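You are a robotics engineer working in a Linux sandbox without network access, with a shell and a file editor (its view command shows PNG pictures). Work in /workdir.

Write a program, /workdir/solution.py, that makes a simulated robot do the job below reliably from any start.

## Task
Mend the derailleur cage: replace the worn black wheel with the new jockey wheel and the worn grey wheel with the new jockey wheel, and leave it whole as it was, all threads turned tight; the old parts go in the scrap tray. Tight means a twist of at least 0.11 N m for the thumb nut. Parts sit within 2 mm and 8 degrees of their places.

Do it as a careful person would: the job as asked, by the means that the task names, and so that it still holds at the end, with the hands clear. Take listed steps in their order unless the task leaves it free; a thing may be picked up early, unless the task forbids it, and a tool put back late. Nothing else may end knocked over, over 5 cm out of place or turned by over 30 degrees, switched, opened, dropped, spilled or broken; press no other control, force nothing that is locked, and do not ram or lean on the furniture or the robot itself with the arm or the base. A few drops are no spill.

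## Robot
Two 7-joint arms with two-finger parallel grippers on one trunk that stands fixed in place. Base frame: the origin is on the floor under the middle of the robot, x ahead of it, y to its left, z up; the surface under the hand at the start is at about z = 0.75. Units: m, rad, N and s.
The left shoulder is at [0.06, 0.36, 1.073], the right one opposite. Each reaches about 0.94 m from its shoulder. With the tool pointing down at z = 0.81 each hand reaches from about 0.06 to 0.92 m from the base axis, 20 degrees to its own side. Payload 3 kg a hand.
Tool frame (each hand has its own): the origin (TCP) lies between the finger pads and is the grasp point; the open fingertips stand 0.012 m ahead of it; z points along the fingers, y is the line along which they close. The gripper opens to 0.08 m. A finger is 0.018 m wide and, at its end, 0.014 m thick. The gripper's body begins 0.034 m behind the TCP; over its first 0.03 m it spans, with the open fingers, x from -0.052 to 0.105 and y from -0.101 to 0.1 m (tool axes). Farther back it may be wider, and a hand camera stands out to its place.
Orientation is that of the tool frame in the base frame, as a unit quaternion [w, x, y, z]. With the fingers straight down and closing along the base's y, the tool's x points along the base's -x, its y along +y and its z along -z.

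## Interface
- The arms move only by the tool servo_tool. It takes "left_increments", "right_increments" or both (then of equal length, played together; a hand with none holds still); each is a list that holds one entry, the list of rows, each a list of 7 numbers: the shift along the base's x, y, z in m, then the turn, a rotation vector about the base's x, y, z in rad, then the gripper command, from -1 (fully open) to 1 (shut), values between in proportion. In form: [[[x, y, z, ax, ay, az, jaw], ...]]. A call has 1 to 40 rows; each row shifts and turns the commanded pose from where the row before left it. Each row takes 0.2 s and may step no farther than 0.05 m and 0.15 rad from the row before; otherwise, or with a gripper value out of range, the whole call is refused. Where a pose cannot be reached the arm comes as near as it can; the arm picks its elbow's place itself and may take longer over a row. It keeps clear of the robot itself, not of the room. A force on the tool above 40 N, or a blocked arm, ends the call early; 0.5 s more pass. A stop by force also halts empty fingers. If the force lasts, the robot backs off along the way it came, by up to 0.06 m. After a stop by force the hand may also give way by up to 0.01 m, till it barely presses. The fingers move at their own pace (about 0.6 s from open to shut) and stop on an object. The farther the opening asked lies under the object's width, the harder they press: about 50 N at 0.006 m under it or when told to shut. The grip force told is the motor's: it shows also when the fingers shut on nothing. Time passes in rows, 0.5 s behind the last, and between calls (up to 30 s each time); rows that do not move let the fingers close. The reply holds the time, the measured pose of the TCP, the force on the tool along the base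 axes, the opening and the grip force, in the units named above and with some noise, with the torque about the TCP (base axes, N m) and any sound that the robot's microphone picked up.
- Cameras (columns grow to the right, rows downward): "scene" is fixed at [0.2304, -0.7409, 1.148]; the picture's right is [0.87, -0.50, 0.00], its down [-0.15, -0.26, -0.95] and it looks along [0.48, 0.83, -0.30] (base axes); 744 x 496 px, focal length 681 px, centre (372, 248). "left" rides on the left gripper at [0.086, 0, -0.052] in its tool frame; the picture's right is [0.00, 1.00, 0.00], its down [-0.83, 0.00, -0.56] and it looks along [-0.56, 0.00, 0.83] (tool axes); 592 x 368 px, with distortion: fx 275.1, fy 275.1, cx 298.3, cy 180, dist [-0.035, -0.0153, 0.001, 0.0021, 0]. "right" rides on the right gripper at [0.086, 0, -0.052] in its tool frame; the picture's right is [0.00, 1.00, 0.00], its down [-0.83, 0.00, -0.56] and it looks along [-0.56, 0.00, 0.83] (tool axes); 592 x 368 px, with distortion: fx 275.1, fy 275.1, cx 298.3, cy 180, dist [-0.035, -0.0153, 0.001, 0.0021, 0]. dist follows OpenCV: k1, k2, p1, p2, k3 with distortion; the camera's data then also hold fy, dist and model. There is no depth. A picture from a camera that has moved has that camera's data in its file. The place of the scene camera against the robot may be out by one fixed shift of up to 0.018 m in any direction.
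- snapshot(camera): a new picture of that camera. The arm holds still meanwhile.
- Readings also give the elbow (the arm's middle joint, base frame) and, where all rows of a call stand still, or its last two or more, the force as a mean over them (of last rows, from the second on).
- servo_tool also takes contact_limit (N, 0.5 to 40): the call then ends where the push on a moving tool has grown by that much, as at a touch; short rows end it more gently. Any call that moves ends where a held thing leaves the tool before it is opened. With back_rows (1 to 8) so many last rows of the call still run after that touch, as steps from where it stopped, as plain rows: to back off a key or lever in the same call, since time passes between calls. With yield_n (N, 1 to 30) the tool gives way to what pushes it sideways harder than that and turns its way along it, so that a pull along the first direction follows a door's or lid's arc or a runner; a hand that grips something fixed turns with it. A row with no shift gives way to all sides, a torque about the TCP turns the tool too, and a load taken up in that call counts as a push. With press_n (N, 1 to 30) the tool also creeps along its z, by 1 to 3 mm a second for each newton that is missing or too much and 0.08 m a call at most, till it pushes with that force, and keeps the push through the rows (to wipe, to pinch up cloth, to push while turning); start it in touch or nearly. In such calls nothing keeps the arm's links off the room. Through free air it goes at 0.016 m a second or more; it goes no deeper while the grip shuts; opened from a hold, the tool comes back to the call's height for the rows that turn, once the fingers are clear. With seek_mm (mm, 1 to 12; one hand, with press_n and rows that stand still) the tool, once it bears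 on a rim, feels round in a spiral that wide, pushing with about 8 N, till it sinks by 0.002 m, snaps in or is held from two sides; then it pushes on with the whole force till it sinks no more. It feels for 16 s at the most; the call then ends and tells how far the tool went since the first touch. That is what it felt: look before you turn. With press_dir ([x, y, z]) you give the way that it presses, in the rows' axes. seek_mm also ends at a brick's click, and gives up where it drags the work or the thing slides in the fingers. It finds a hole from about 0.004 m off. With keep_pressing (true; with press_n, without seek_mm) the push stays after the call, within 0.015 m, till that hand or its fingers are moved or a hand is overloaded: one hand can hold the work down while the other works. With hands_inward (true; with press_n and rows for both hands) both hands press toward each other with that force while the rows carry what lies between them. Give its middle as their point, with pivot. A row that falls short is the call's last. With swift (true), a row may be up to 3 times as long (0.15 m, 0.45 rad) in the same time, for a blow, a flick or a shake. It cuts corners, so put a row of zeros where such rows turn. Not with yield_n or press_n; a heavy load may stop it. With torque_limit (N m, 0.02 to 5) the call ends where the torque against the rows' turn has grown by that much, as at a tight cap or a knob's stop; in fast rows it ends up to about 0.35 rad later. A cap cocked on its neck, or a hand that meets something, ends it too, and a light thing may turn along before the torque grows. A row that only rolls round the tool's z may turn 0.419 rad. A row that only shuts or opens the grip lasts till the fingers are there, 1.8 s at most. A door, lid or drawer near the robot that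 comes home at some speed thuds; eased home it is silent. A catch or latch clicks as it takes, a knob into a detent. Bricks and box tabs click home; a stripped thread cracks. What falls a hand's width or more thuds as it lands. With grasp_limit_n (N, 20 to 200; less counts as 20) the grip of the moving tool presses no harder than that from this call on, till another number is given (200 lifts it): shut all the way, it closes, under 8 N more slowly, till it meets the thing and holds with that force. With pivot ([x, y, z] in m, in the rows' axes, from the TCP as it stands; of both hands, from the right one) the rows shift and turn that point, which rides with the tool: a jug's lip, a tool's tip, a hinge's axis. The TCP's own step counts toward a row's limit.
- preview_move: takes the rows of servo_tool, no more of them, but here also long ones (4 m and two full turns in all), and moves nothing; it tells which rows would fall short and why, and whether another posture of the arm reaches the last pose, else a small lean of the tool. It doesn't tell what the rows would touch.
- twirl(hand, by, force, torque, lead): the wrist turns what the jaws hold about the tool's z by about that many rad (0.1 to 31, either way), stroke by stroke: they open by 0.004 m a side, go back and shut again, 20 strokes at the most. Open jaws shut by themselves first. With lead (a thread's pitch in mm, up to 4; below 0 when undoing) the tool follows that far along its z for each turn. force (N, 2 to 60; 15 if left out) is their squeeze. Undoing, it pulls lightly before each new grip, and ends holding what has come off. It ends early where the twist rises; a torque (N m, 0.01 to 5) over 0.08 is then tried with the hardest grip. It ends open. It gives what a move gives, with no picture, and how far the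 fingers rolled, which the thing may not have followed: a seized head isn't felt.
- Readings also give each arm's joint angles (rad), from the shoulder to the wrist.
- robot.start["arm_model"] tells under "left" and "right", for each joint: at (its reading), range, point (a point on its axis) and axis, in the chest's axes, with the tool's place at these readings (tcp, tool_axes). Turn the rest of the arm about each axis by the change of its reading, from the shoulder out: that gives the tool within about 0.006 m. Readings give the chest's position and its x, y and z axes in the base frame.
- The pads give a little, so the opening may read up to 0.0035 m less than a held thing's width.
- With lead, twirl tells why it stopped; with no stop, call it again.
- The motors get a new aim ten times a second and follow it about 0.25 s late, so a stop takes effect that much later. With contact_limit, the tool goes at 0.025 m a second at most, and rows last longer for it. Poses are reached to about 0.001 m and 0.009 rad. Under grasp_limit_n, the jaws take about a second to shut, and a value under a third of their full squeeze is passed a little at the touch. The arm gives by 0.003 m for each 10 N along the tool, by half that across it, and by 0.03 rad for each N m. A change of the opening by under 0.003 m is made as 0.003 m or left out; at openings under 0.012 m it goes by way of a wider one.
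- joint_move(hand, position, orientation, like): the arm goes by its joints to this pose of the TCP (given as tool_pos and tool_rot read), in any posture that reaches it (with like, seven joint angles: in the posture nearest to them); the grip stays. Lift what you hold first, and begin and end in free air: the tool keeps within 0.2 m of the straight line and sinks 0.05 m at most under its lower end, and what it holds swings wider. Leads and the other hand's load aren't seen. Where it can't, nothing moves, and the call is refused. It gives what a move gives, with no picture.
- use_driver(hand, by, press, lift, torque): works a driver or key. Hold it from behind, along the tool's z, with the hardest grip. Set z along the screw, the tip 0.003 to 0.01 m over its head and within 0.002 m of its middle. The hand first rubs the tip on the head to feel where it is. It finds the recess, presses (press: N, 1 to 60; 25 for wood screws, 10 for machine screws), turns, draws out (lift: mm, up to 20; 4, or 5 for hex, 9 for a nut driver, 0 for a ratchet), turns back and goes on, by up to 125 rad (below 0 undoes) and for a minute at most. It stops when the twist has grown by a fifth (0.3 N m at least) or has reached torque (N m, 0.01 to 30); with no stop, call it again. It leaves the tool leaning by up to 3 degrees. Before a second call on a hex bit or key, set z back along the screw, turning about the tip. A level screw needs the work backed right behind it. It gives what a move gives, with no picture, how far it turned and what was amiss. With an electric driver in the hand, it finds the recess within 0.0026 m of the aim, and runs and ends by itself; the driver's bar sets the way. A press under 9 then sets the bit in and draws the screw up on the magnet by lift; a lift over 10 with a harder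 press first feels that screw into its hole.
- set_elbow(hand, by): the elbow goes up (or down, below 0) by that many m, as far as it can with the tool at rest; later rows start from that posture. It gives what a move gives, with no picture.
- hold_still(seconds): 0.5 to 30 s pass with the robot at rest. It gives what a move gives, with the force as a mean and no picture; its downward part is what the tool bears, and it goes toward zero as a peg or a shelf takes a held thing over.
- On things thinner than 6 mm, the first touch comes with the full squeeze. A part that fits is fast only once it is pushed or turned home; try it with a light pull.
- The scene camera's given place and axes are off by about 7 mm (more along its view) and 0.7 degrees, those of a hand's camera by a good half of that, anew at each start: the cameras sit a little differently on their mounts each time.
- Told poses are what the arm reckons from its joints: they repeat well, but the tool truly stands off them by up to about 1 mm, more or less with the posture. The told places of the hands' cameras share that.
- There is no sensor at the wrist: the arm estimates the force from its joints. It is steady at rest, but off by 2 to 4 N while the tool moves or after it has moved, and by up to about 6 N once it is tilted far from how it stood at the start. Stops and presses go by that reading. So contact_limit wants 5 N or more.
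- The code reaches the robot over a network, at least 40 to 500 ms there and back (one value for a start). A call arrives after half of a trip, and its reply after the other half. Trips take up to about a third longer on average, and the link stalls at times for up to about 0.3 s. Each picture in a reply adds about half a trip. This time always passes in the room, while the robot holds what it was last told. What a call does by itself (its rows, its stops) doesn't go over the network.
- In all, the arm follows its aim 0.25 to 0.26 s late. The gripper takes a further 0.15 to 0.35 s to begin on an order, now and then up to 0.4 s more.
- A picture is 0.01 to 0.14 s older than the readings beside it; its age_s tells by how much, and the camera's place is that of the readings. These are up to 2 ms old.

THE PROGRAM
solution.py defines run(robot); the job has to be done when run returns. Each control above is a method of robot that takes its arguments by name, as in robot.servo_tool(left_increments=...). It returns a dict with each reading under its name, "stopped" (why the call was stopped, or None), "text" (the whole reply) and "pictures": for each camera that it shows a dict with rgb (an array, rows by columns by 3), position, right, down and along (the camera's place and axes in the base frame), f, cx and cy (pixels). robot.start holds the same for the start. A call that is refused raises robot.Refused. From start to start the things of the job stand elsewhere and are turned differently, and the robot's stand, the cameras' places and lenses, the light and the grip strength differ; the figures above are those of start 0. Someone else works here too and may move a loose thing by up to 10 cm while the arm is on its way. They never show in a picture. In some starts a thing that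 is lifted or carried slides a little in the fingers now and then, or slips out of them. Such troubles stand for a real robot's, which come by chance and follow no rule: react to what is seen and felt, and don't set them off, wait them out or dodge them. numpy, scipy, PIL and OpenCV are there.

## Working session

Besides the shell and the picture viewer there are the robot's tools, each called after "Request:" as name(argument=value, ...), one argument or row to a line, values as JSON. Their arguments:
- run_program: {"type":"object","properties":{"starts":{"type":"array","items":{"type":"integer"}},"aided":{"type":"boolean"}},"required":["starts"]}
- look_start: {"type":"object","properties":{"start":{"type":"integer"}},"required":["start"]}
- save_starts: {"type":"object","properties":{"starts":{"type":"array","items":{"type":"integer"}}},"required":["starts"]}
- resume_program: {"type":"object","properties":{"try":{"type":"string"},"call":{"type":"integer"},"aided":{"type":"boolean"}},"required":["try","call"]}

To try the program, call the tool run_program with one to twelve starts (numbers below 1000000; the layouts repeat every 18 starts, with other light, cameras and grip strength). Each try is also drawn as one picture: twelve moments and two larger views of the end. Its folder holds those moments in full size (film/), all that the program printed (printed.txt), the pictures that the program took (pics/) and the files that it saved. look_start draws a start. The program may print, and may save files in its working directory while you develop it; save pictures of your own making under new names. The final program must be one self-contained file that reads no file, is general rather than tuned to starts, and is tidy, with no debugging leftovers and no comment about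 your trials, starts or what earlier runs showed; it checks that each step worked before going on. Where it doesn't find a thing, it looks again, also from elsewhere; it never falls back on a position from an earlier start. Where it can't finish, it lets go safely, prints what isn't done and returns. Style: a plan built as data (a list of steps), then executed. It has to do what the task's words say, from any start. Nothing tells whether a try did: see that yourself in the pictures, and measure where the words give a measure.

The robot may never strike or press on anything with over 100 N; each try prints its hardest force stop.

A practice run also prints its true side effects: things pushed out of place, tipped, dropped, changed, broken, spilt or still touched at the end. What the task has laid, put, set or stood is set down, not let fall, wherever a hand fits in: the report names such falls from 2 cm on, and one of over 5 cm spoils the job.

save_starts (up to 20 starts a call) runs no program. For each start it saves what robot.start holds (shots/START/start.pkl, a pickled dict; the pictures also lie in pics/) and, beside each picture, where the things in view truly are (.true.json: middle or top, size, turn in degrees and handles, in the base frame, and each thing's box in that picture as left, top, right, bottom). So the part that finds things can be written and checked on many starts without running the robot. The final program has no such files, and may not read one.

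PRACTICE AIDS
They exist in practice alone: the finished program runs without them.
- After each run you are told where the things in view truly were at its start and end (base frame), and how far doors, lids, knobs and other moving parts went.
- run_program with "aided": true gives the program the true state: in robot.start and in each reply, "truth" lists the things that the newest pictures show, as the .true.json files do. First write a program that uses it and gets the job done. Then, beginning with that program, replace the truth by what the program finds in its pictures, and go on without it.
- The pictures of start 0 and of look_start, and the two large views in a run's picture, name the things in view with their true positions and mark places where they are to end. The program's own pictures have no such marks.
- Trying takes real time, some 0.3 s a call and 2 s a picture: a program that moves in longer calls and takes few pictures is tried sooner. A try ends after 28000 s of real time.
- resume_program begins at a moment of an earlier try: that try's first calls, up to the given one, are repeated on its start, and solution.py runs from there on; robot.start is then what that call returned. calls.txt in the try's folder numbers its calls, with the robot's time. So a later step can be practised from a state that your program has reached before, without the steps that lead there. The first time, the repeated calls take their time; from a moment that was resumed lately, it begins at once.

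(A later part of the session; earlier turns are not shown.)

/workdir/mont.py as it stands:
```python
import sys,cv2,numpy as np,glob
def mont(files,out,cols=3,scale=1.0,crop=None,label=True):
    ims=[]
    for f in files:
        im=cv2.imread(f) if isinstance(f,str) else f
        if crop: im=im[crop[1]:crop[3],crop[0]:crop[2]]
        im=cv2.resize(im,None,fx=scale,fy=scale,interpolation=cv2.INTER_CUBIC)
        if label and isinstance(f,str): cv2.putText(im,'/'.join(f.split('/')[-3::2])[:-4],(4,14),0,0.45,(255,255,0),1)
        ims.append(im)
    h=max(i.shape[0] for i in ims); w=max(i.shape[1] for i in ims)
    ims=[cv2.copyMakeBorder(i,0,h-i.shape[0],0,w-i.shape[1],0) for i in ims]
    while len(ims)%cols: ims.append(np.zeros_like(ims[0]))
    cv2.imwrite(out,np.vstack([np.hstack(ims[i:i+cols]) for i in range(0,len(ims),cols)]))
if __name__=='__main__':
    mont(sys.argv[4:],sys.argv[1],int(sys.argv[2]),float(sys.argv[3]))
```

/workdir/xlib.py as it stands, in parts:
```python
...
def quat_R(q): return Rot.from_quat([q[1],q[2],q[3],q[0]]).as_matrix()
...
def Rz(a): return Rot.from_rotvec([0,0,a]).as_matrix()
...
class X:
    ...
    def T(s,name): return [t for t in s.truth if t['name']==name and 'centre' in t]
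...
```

View /workdir/tmp/a.png

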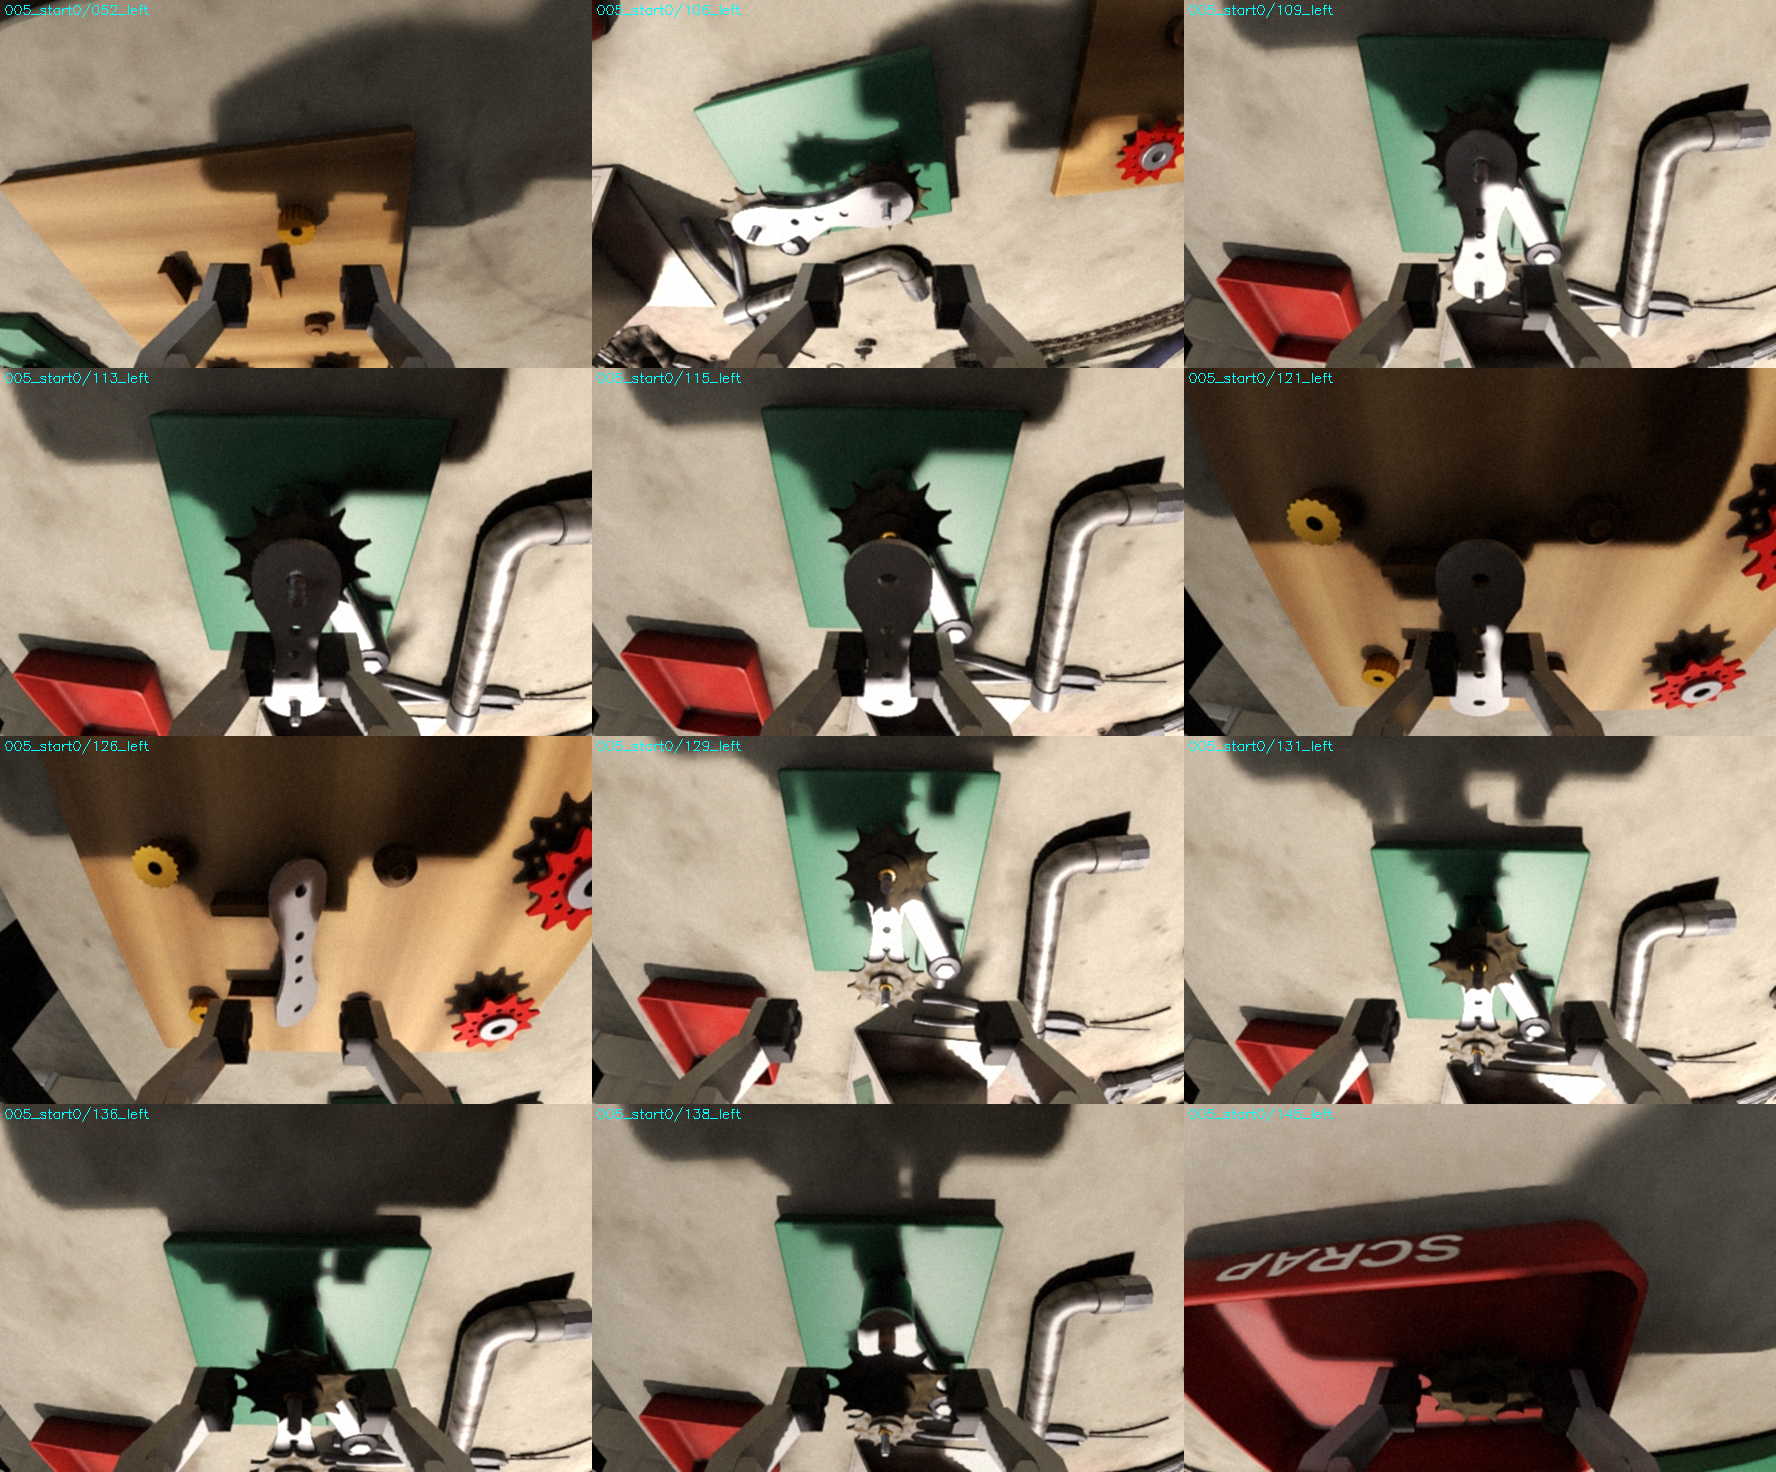

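View /workdir/tmp/b.png

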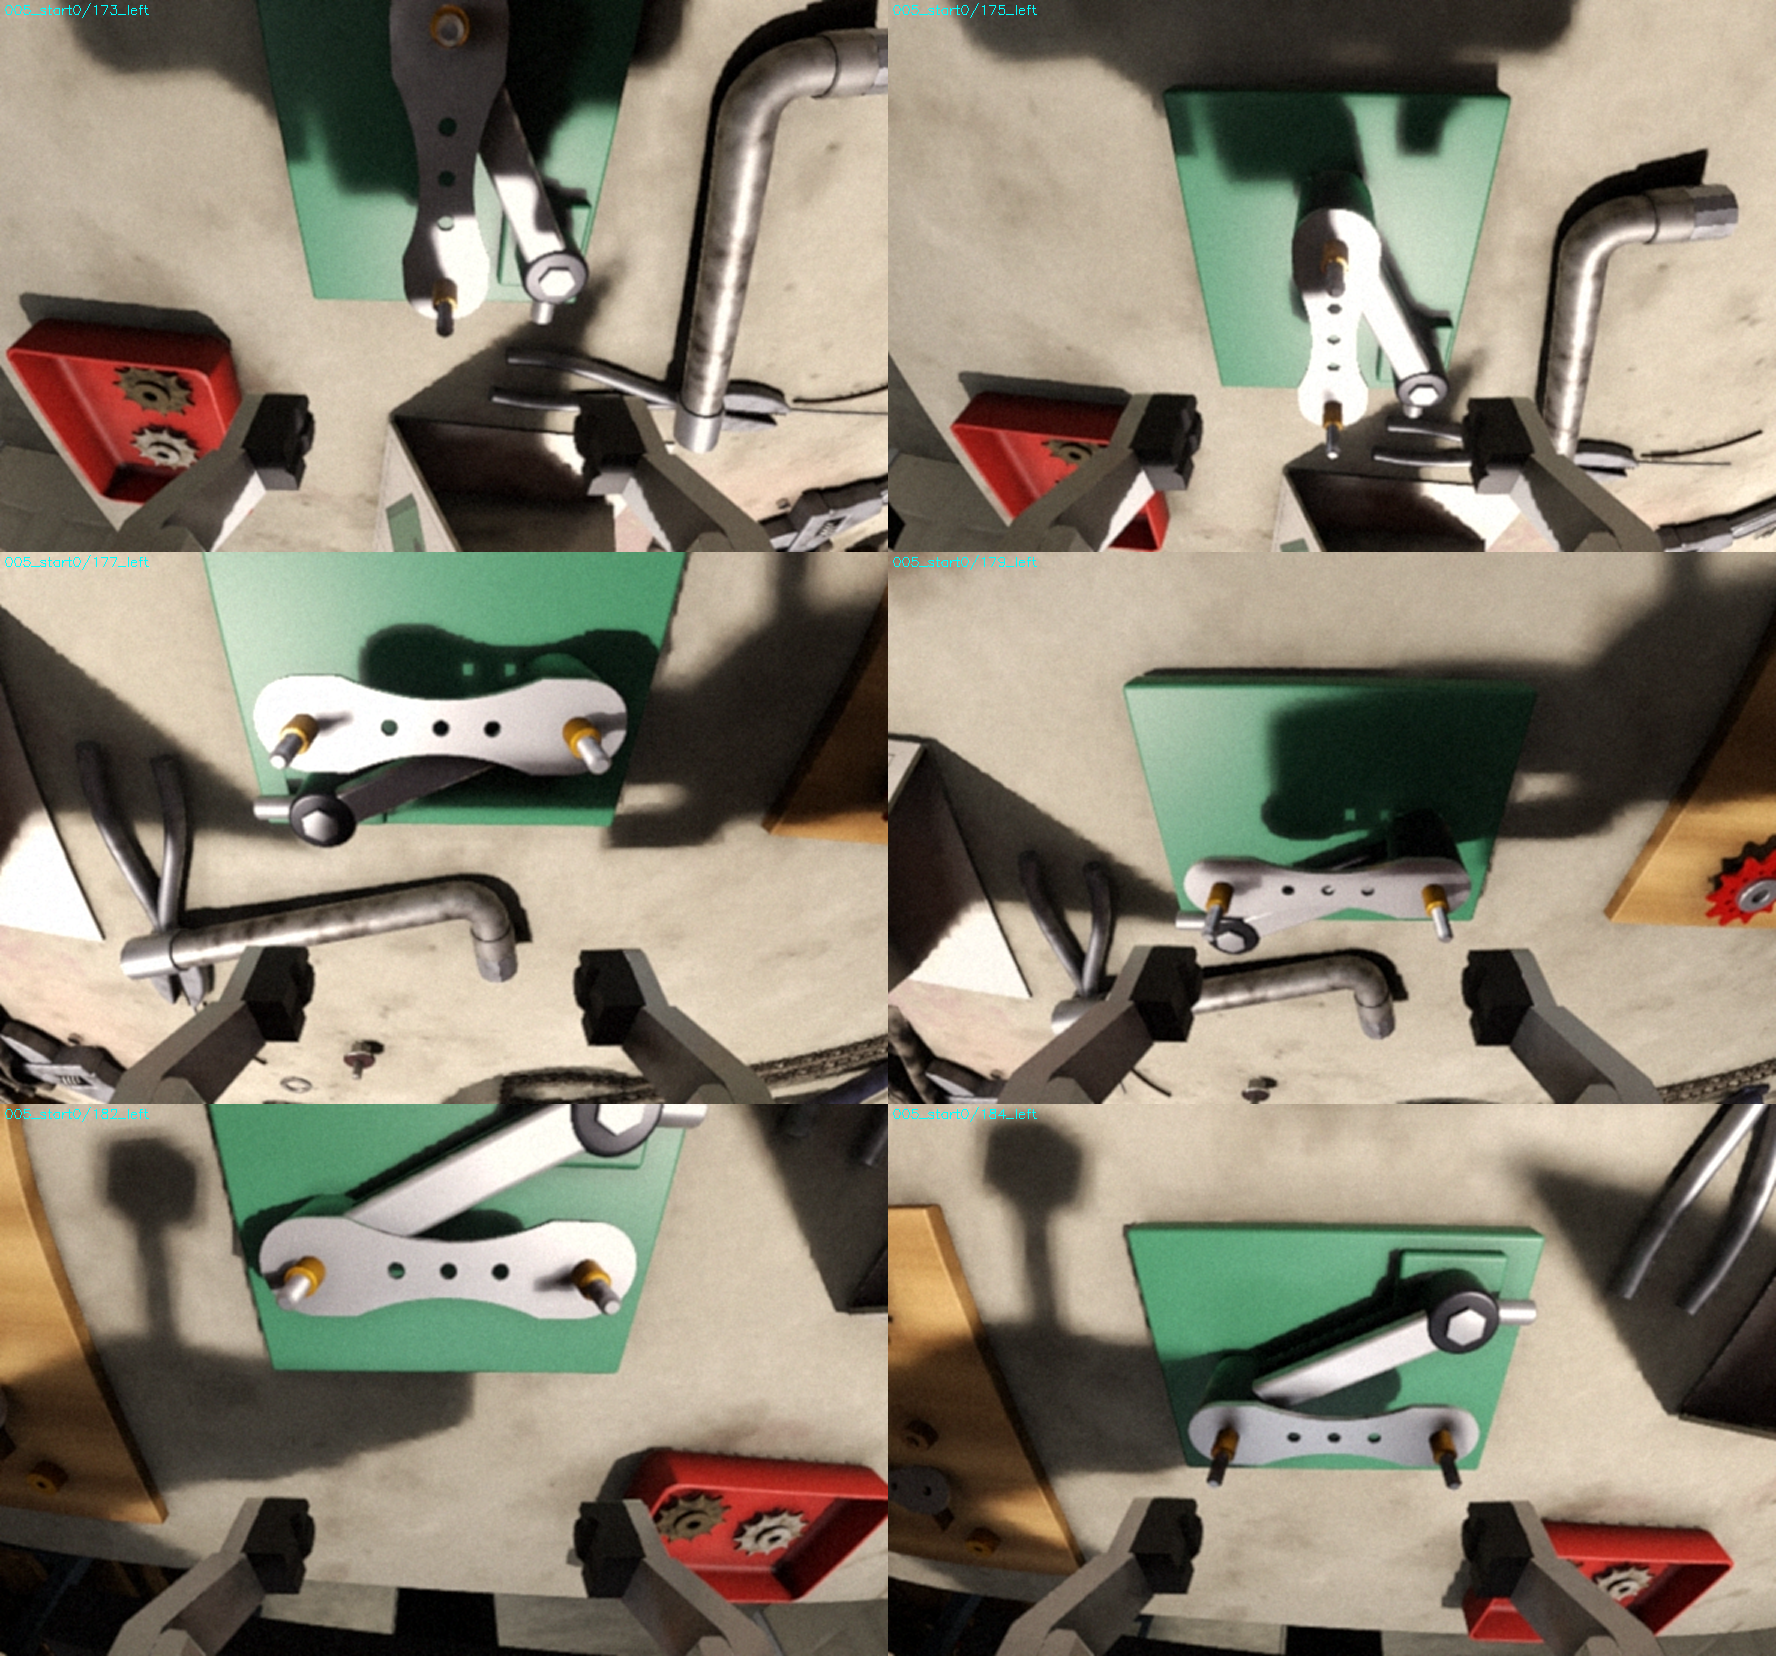

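```bash
cd /workdir && cat > g0.py <<'EOF'
import pickle,numpy as np,cv2
from xlib import *
np.set_printoptions(precision=4)
for run in ['005_start0','005_start4','005_start10']:
    L=pickle.load(open(f'runs/{run}/log.pkl','rb'))
    M=[];A=[]
    for e in L:
        p=e['pic'];r=e['reading']
        R=quat_R(r['left_tool_rot']);t=np.array(r['left_tool_pos'])
        C=np.array([p['right'],p['down'],p['along']]).T
        M.append(R.T@(p['position']-t)); A.append(Rot.from_matrix(R.T@C).as_rotvec())
    print(run,len(L),np.median(M,0),np.std(M,0),np.median(A,0),np.std(A,0),{k:v for k,v in p.items() if k not in('rgb','position','right','down','along')})
for s in range(18):
    d=pickle.load(open(f'shots/{s}/start.pkl','rb'))
    o=[]
    for h in['left','right']:
        p=d['pictures'][h];R=quat_R(d[h+'_tool_rot']);t=np.array(d[h+'_tool_pos']);C=np.array([p['right'],p['down'],p['along']]).T
        o+=[R.T@(p['position']-t),p['f'],p['cx'],p['cy'],p['dist']]
    print(s,*o[:6])
EOF
python3 g0.py
```

```text
005_start0 47 [ 0.0859 -0.0004 -0.0527] [0.0002 0.0003 0.0003] [-0.4675 -0.4671  1.5182] [0.0011 0.0011 0.0015] {'f': 275.1, 'cx': 298.3, 'cy': 180.0, 'fy': 275.1, 'dist': array([-0.035 , -0.0153,  0.001 ,  0.0021,  0.    ]), 'model': 'radial', 'age_s': 0.035}
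005_start4 47 [ 0.0859 -0.0003 -0.0527] [0.0002 0.0002 0.0002] [-0.4686 -0.4667  1.5197] [0.0012 0.0021 0.0012] {'f': 275.1, 'cx': 298.3, 'cy': 180.0, 'fy': 275.1, 'dist': array([-0.035 , -0.0153,  0.001 ,  0.0021,  0.    ]), 'model': 'radial', 'age_s': 0.067}
005_start10 47 [ 0.0858 -0.0004 -0.0527] [0.0002 0.0002 0.0002] [-0.4682 -0.4688  1.5203] [0.0018 0.0015 0.001 ] {'f': 275.1, 'cx': 298.3, 'cy': 180.0, 'fy': 275.1, 'dist': array([-0.035 , -0.0153,  0.001 ,  0.0021,  0.    ]), 'model': 'radial', 'age_s': 0.073}
0 [ 0.0862 -0.0008 -0.0528] 275.1 298.3 180.0 [-0.035  -0.0153  0.001   0.0021  0.    ] [ 0.0857  0.0009 -0.052 ]
1 [ 0.0861 -0.0003 -0.0528] 275.1 298.3 180.0 [-0.035  -0.0153  0.001   0.0021  0.    ] [ 0.0855  0.0005 -0.0522]
2 [ 0.0859 -0.0005 -0.0527] 275.1 298.3 180.0 [-0.035  -0.0153  0.001   0.0021  0.    ] [ 0.0854  0.0005 -0.052 ]
3 [ 0.0859 -0.0004 -0.053 ] 275.1 298.3 180.0 [-0.035  -0.0153  0.001   0.0021  0.    ] [ 0.0857  0.0004 -0.0522]
4 [ 0.0861 -0.0005 -0.0526] 275.1 298.3 180.0 [-0.035  -0.0153  0.001   0.0021  0.    ] [ 0.0856  0.0008 -0.052 ]
5 [ 0.0857 -0.0005 -0.0527] 275.1 298.3 180.0 [-0.035  -0.0153  0.001   0.0021  0.    ] [ 0.0855  0.0007 -0.0523]
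6 [ 0.0858 -0.0003 -0.053 ] 275.1 298.3 180.0 [-0.035  -0.0153  0.001   0.0021  0.    ] [ 0.0856  0.0006 -0.0522]
7 [ 0.0861 -0.0004 -0.0526] 275.1 298.3 180.0 [-0.035  -0.0153  0.001   0.0021  0.    ] [ 0.0852  0.0007 -0.0523]
8 [ 0.0861 -0.0004 -0.0527] 275.1 298.3 180.0 [-0.035  -0.0153  0.001   0.0021  0.    ] [ 0.0854  0.0005 -0.0522]
9 [ 0.0862 -0.0005 -0.0527] 275.1 298.3 180.0 [-0.035  -0.0153  0.001   0.0021  0.    ] [ 0.0853  0.0007 -0.0525]
10 [ 0.0856 -0.0002 -0.0527] 275.1 298.3 180.0 [-0.035  -0.0153  0.001   0.0021  0.    ] [ 0.0856  0.0005 -0.0522]
11 [ 0.086  -0.0004 -0.0525] 275.1 298.3 180.0 [-0.035  -0.0153  0.001   0.0021  0.    ] [ 0.0852  0.0006 -0.052 ]
12 [ 0.0857 -0.0004 -0.0527] 275.1 298.3 180.0 [-0.035  -0.0153  0.001   0.0021  0.    ] [ 0.0853  0.0006 -0.0521]
13 [ 0.0859 -0.0004 -0.0524] 275.1 298.3 180.0 [-0.035  -0.0153  0.001   0.0021  0.    ] [ 0.0853  0.0009 -0.0522]
14 [ 0.0857 -0.0003 -0.0527] 275.1 298.3 180.0 [-0.035  -0.0153  0.001   0.0021  0.    ] [ 0.0854  0.0008 -0.0523]
15 [ 0.086  -0.0003 -0.0527] 275.1 298.3 180.0 [-0.035  -0.0153  0.001   0.0021  0.    ] [ 0.0857  0.0008 -0.0522]
16 [ 0.0858 -0.0004 -0.0524] 275.1 298.3 180.0 [-0.035  -0.0153  0.001   0.0021  0.    ] [ 0.0854  0.0008 -0.0523]
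17 [ 0.0856 -0.0003 -0.0526] 275.1 298.3 180.0 [-0.035  -0.0153  0.001   0.0021  0.    ] [ 0.0855  0.0009 -0.0523]
```

```bash
cd /workdir && cat > g1.py <<'EOF'
import pickle,numpy as np,cv2
from xlib import *
from mont import mont
def cam(p,err=np.zeros(6)):
    C=Rot.from_matrix(np.array([p['right'],p['down'],p['along']]).T).as_matrix()
    return C@Rot.from_rotvec(err[3:]).as_matrix(), np.array(p['position'])+C@err[:3]
def proj(p,P,err=np.zeros(6)):
    R,t=cam(p,err); q=(P-t)@R; x=q[...,0]/q[...,2]; y=q[...,1]/q[...,2]
    k1,k2,p1,p2,k3=p.get('dist',[0]*5); r2=x*x+y*y; d=1+r2*(k1+r2*(k2+r2*k3))
    return np.stack([p['cx']+p['f']*(x*d+2*p1*x*y+p2*(r2+2*x*x)),p['cy']+p.get('fy',p['f'])*(y*d+p1*(r2+2*y*y)+2*p2*x*y)],-1)
def rect(p,c,yaw,z,hw,hh,res,err=np.zeros(6),grid=0.01,gam=0.7):
    u,v=np.meshgrid(np.arange(-hw,hw,res),-np.arange(-hh,hh,res))
    P=np.stack([u,v,0*u],-1)@Rz(yaw).T+[c[0],c[1],z]
    uv=proj(p,P,err).astype(np.float32)
    im=cv2.remap(p['rgb'],uv[...,0],uv[...,1],cv2.INTER_CUBIC)[...,::-1]
    im=(255*(im/255.)**gam).astype(np.uint8).copy()
    if grid:
        for a in np.arange(-int(hw/grid),int(hw/grid)+1):
            for b in np.arange(-int(hh/grid),int(hh/grid)+1):
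                cv2.circle(im,(int(round((a*grid+hw)/res)),int(round((b*grid+hh)/res))),2 if a*b==0 else 1,(255,0,255),-1)
    return im
if __name__=='__main__':
    L=pickle.load(open('runs/005_start4/log.pkl','rb'))
    ims=[]
    for e in L[-6:]:
        t=[t for t in e['truth'] if t['name']=='rear derailleur'][0]
        ims.append(rect(e['pic'],t['centre'],np.radians(t['yaw']),0.806,0.07,0.045,0.00016))
    mont(ims,'tmp/a.png',2)
EOF
python3 g1.py
```

```text
(no output)
```

View /workdir/tmp/a.png

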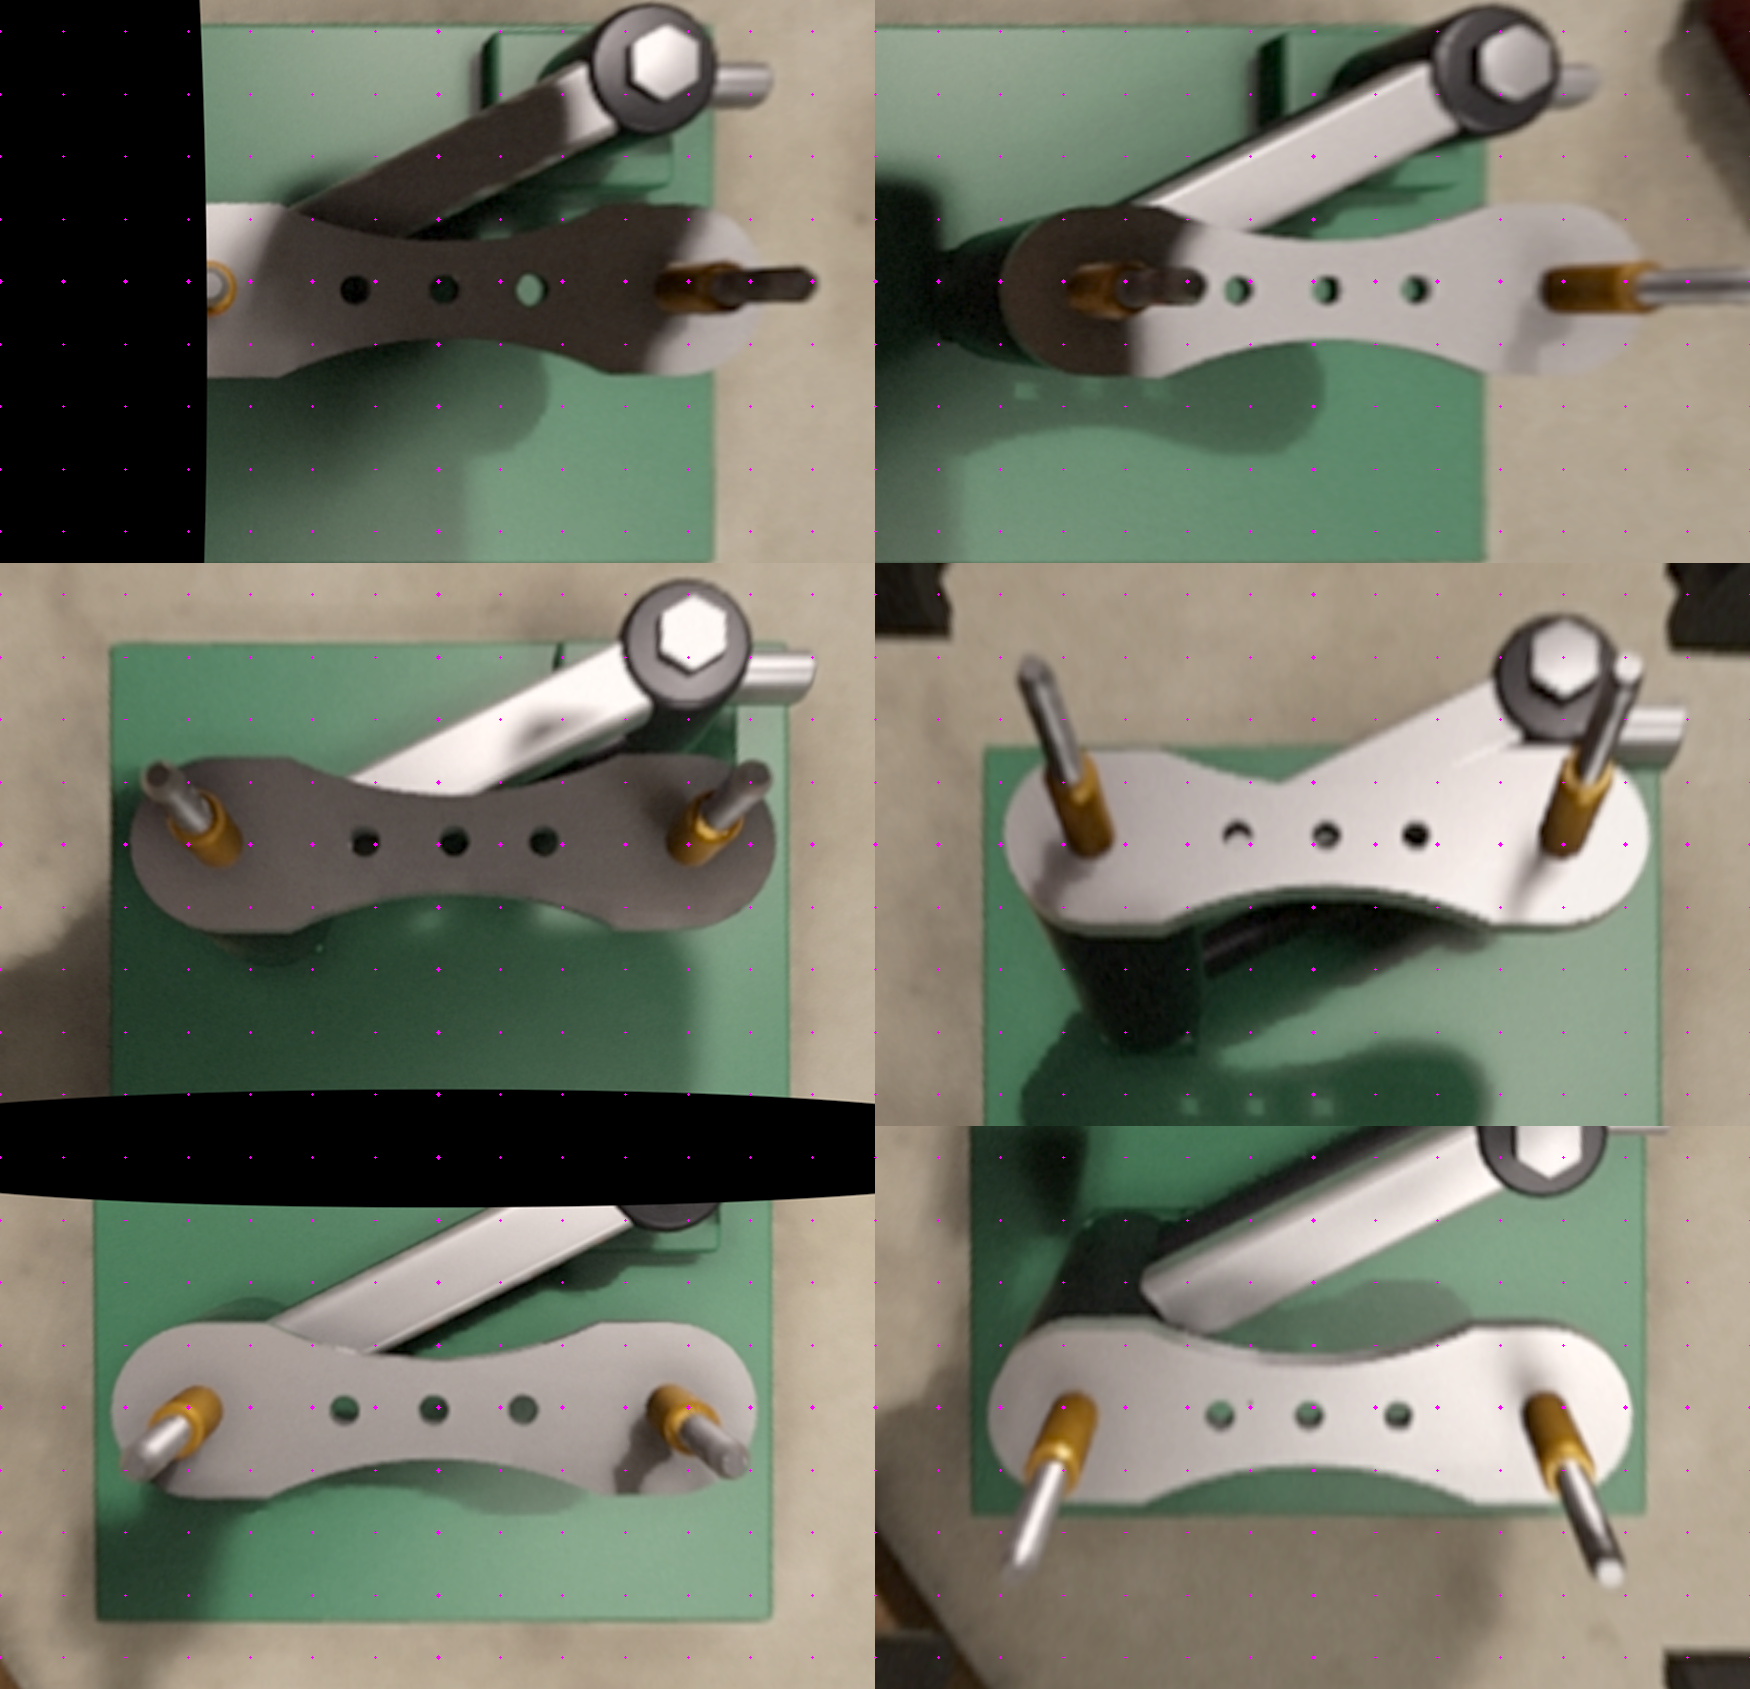

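```bash
cd /workdir && cat > g2.py <<'EOF'
from g1 import *
import json
np.set_printoptions(precision=2)
def ch(c): c=np.log(np.array(c,float)+4); return np.array([c[0]-c[1],c[2]-c[1]])
def samp(p,P):
    uv=proj(p,np.array(P)); h,w=p['rgb'].shape[:2]
    ok=(uv[:,0]>2)&(uv[:,0]<w-3)&(uv[:,1]>2)&(uv[:,1]<(250 if 'dist' in p else h-3))
    uv=np.round(uv[ok]).astype(int)
    return np.median(cv2.blur(p['rgb'],(3,3))[uv[:,1],uv[:,0]],0) if ok.any() else np.full(3,np.nan)
for s in range(18):
    d=pickle.load(open(f'shots/{s}/start.pkl','rb'))
    th={}
    for c in['scene','left','right']:
        for t in json.load(open(f'shots/{s}/pics/000_{c}.true.json'))['things']:
            if 'centre' in t: th[t['name']]=t
    def at(n,uv,z): t=th[n]; return [np.array([*t['centre'][:2],0])+Rz(np.radians(t['yaw']))@[u,v,z] for u,v in uv]
    for c in ['left']:
        p=d['pictures'][c]
        tab=samp(p,at('rear derailleur',[(u,-0.09) for u in np.linspace(-.1,.1,9)],0.75))
        g=samp(p,at('rear derailleur',[(u,-0.045) for u in np.linspace(-.06,.06,9)],0.762))
        r=samp(p,at('scrap tray',[(u,v) for u in(-.03,0,.03) for v in(-.02,.02)],0.754))
        w=samp(p,at('jockey wheel board',[(u,v) for u in(-.07,0,.07) for v in(-.08,0,.04)],0.759)) if 'jockey wheel board' in th else tab*np.nan
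        med=np.median(np.log(p['rgb']+4.).reshape(-1,3)@np.array([[1,0],[-1,-1],[0,1]]),0)
        print(s,c,'tab',tab,ch(tab),'med',med,'green',ch(g)-med,'red',ch(r)-med,'wood',ch(w)-med)
for run in ['005_start0','005_start4','005_start10']:
    L=pickle.load(open(f'runs/{run}/log.pkl','rb'))
    print(run,[tuple(np.round(np.median(np.log(e['pic']['rgb']+4.).reshape(-1,3)@np.array([[1,0],[-1,-1],[0,1]]),0),2).tolist()) for e in L[::4]])
EOF
python3 g2.py; cat > g3.py <<'EOF'
from g1 import *
ims=[]
for run in ['005_start0','005_start10']:
  for i in ['121','126','177']:
    import glob
    L=sorted(glob.glob(f'runs/{run}/pics/*_left.png'))
    f=L[{'121':22,'126':24,'177':-4}[i]]
    im=cv2.GaussianBlur(cv2.imread(f).astype(np.float32),(0,0),1)
    l=np.log(im+4)
    a=l[...,2]-l[...,1]; b=l[...,1]-l[...,0]
    ims+=[im.astype(np.uint8),cv2.applyColorMap(np.clip(128+a*128,0,255).astype(np.uint8),cv2.COLORMAP_TURBO),cv2.applyColorMap(np.clip(40+b*140,0,255).astype(np.uint8),cv2.COLORMAP_TURBO)]
mont(ims[:6]+ims[9:15],'tmp/a.png',3,0.9)
EOF
python3 g3.py
```

```text
0 left tab [203. 188. 166.] [ 0.08 -0.12] med [ 0.09 -0.14] green [-0.35 -0.04] red [1.02 0.09] wood [ 0.16 -0.31]
1 left tab [154. 154. 138.] [ 0.   -0.11] med [ 0.02 -0.12] green [-0.54 -0.12] red [0.69 0.06] wood [ 0.24 -0.38]
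2 left tab [118. 112.  99.] [ 0.05 -0.12] med [ 0.08 -0.11] green [-0.72 -0.18] red [0.78 0.07] wood [nan nan]
3 left tab [170. 162. 140.] [ 0.05 -0.14] med [ 0.01 -0.15] green [-0.43 -0.07] red [0.82 0.04] wood [ 0.17 -0.32]
4 left tab [145. 126. 103.] [ 0.14 -0.19] med [ 0.13 -0.19] green [-0.34 -0.02] red [0.9  0.06] wood [ 0.17 -0.32]
5 left tab [138. 138. 132.] [ 0.   -0.04] med [ 0.01 -0.05] green [-0.37 -0.01] red [0.74 0.11] wood [ 0.21 -0.31]
6 left tab [134. 136. 132.] [-0.01 -0.03] med [-0.01 -0.05] green [-0.59 -0.1 ] red [1.19 0.05] wood [ 0.23 -0.35]
7 left tab [nan nan nan] [nan nan] med [ 0.05 -0.13] green [nan nan] red [0.97 0.08] wood [ 0.22 -0.32]
8 left tab [90. 90. 82.] [ 0.   -0.09] med [ 0.02 -0.08] green [-0.35 -0.01] red [1.2  0.02] wood [ 0.2  -0.29]
9 left tab [165. 164. 153.] [ 0.01 -0.07] med [ 0.02 -0.08] green [-0.53 -0.09] red [0.61 0.1 ] wood [ 0.25 -0.38]
10 left tab [153. 144. 127.] [ 0.06 -0.12] med [ 0.07 -0.14] green [-0.29 -0.  ] red [0.8  0.04] wood [ 0.2  -0.37]
11 left tab [151.5 140.  114. ] [ 0.08 -0.2 ] med [ 0.09 -0.22] green [-0.4  -0.05] red [ 0.01 -0.  ] wood [ 0.2  -0.28]
12 left tab [155. 139. 120.] [ 0.11 -0.14] med [ 0.11 -0.15] green [-0.47 -0.06] red [0.94 0.06] wood [ 0.25 -0.37]
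13 left tab [nan nan nan] [nan nan] med [ 0.   -0.02] green [nan nan] red [nan nan] wood [ 0.21 -0.29]
14 left tab [163. 165. 156.] [-0.01 -0.05] med [ 0.   -0.08] green [-0.27  0.01] red [nan nan] wood [ 0.19 -0.29]
15 left tab [133. 125. 104.] [ 0.06 -0.18] med [ 0.06 -0.19] green [-0.43 -0.06] red [0.91 0.06] wood [ 0.23 -0.29]
16 left tab [146. 140. 125.] [ 0.04 -0.11] med [ 0.06 -0.13] green [-0.37 -0.02] red [nan nan] wood [ 0.25 -0.31]
17 left tab [172.5 150.5 127.5] [ 0.13 -0.16] med [ 0.15 -0.17] green [-0.32 -0.  ] red [nan nan] wood [ 0.19 -0.34]
005_start0 [(0.08, -0.14), (0.08, -0.14), (0.08, -0.13), (0.1, -0.16), (0.07, -0.13), (0.08, -0.12), (0.07, -0.12), (0.08, -0.13), (0.07, -0.12), (0.08, -0.13), (0.07, -0.12), (0.08, -0.13)]
005_start4 [(0.12, -0.2), (0.12, -0.2), (0.12, -0.2), (0.14, -0.23), (0.12, -0.2), (0.12, -0.2), (0.12, -0.2), (0.13, -0.2), (0.12, -0.2), (0.12, -0.2), (0.12, -0.2), (0.12, -0.2)]
005_start10 [(0.06, -0.14), (0.06, -0.14), (0.07, -0.14), (0.09, -0.17), (0.06, -0.14), (0.06, -0.14), (0.06, -0.14), (0.06, -0.14), (0.06, -0.14), (0.06, -0.14), (0.06, -0.14), (0.06, -0.13)]
```

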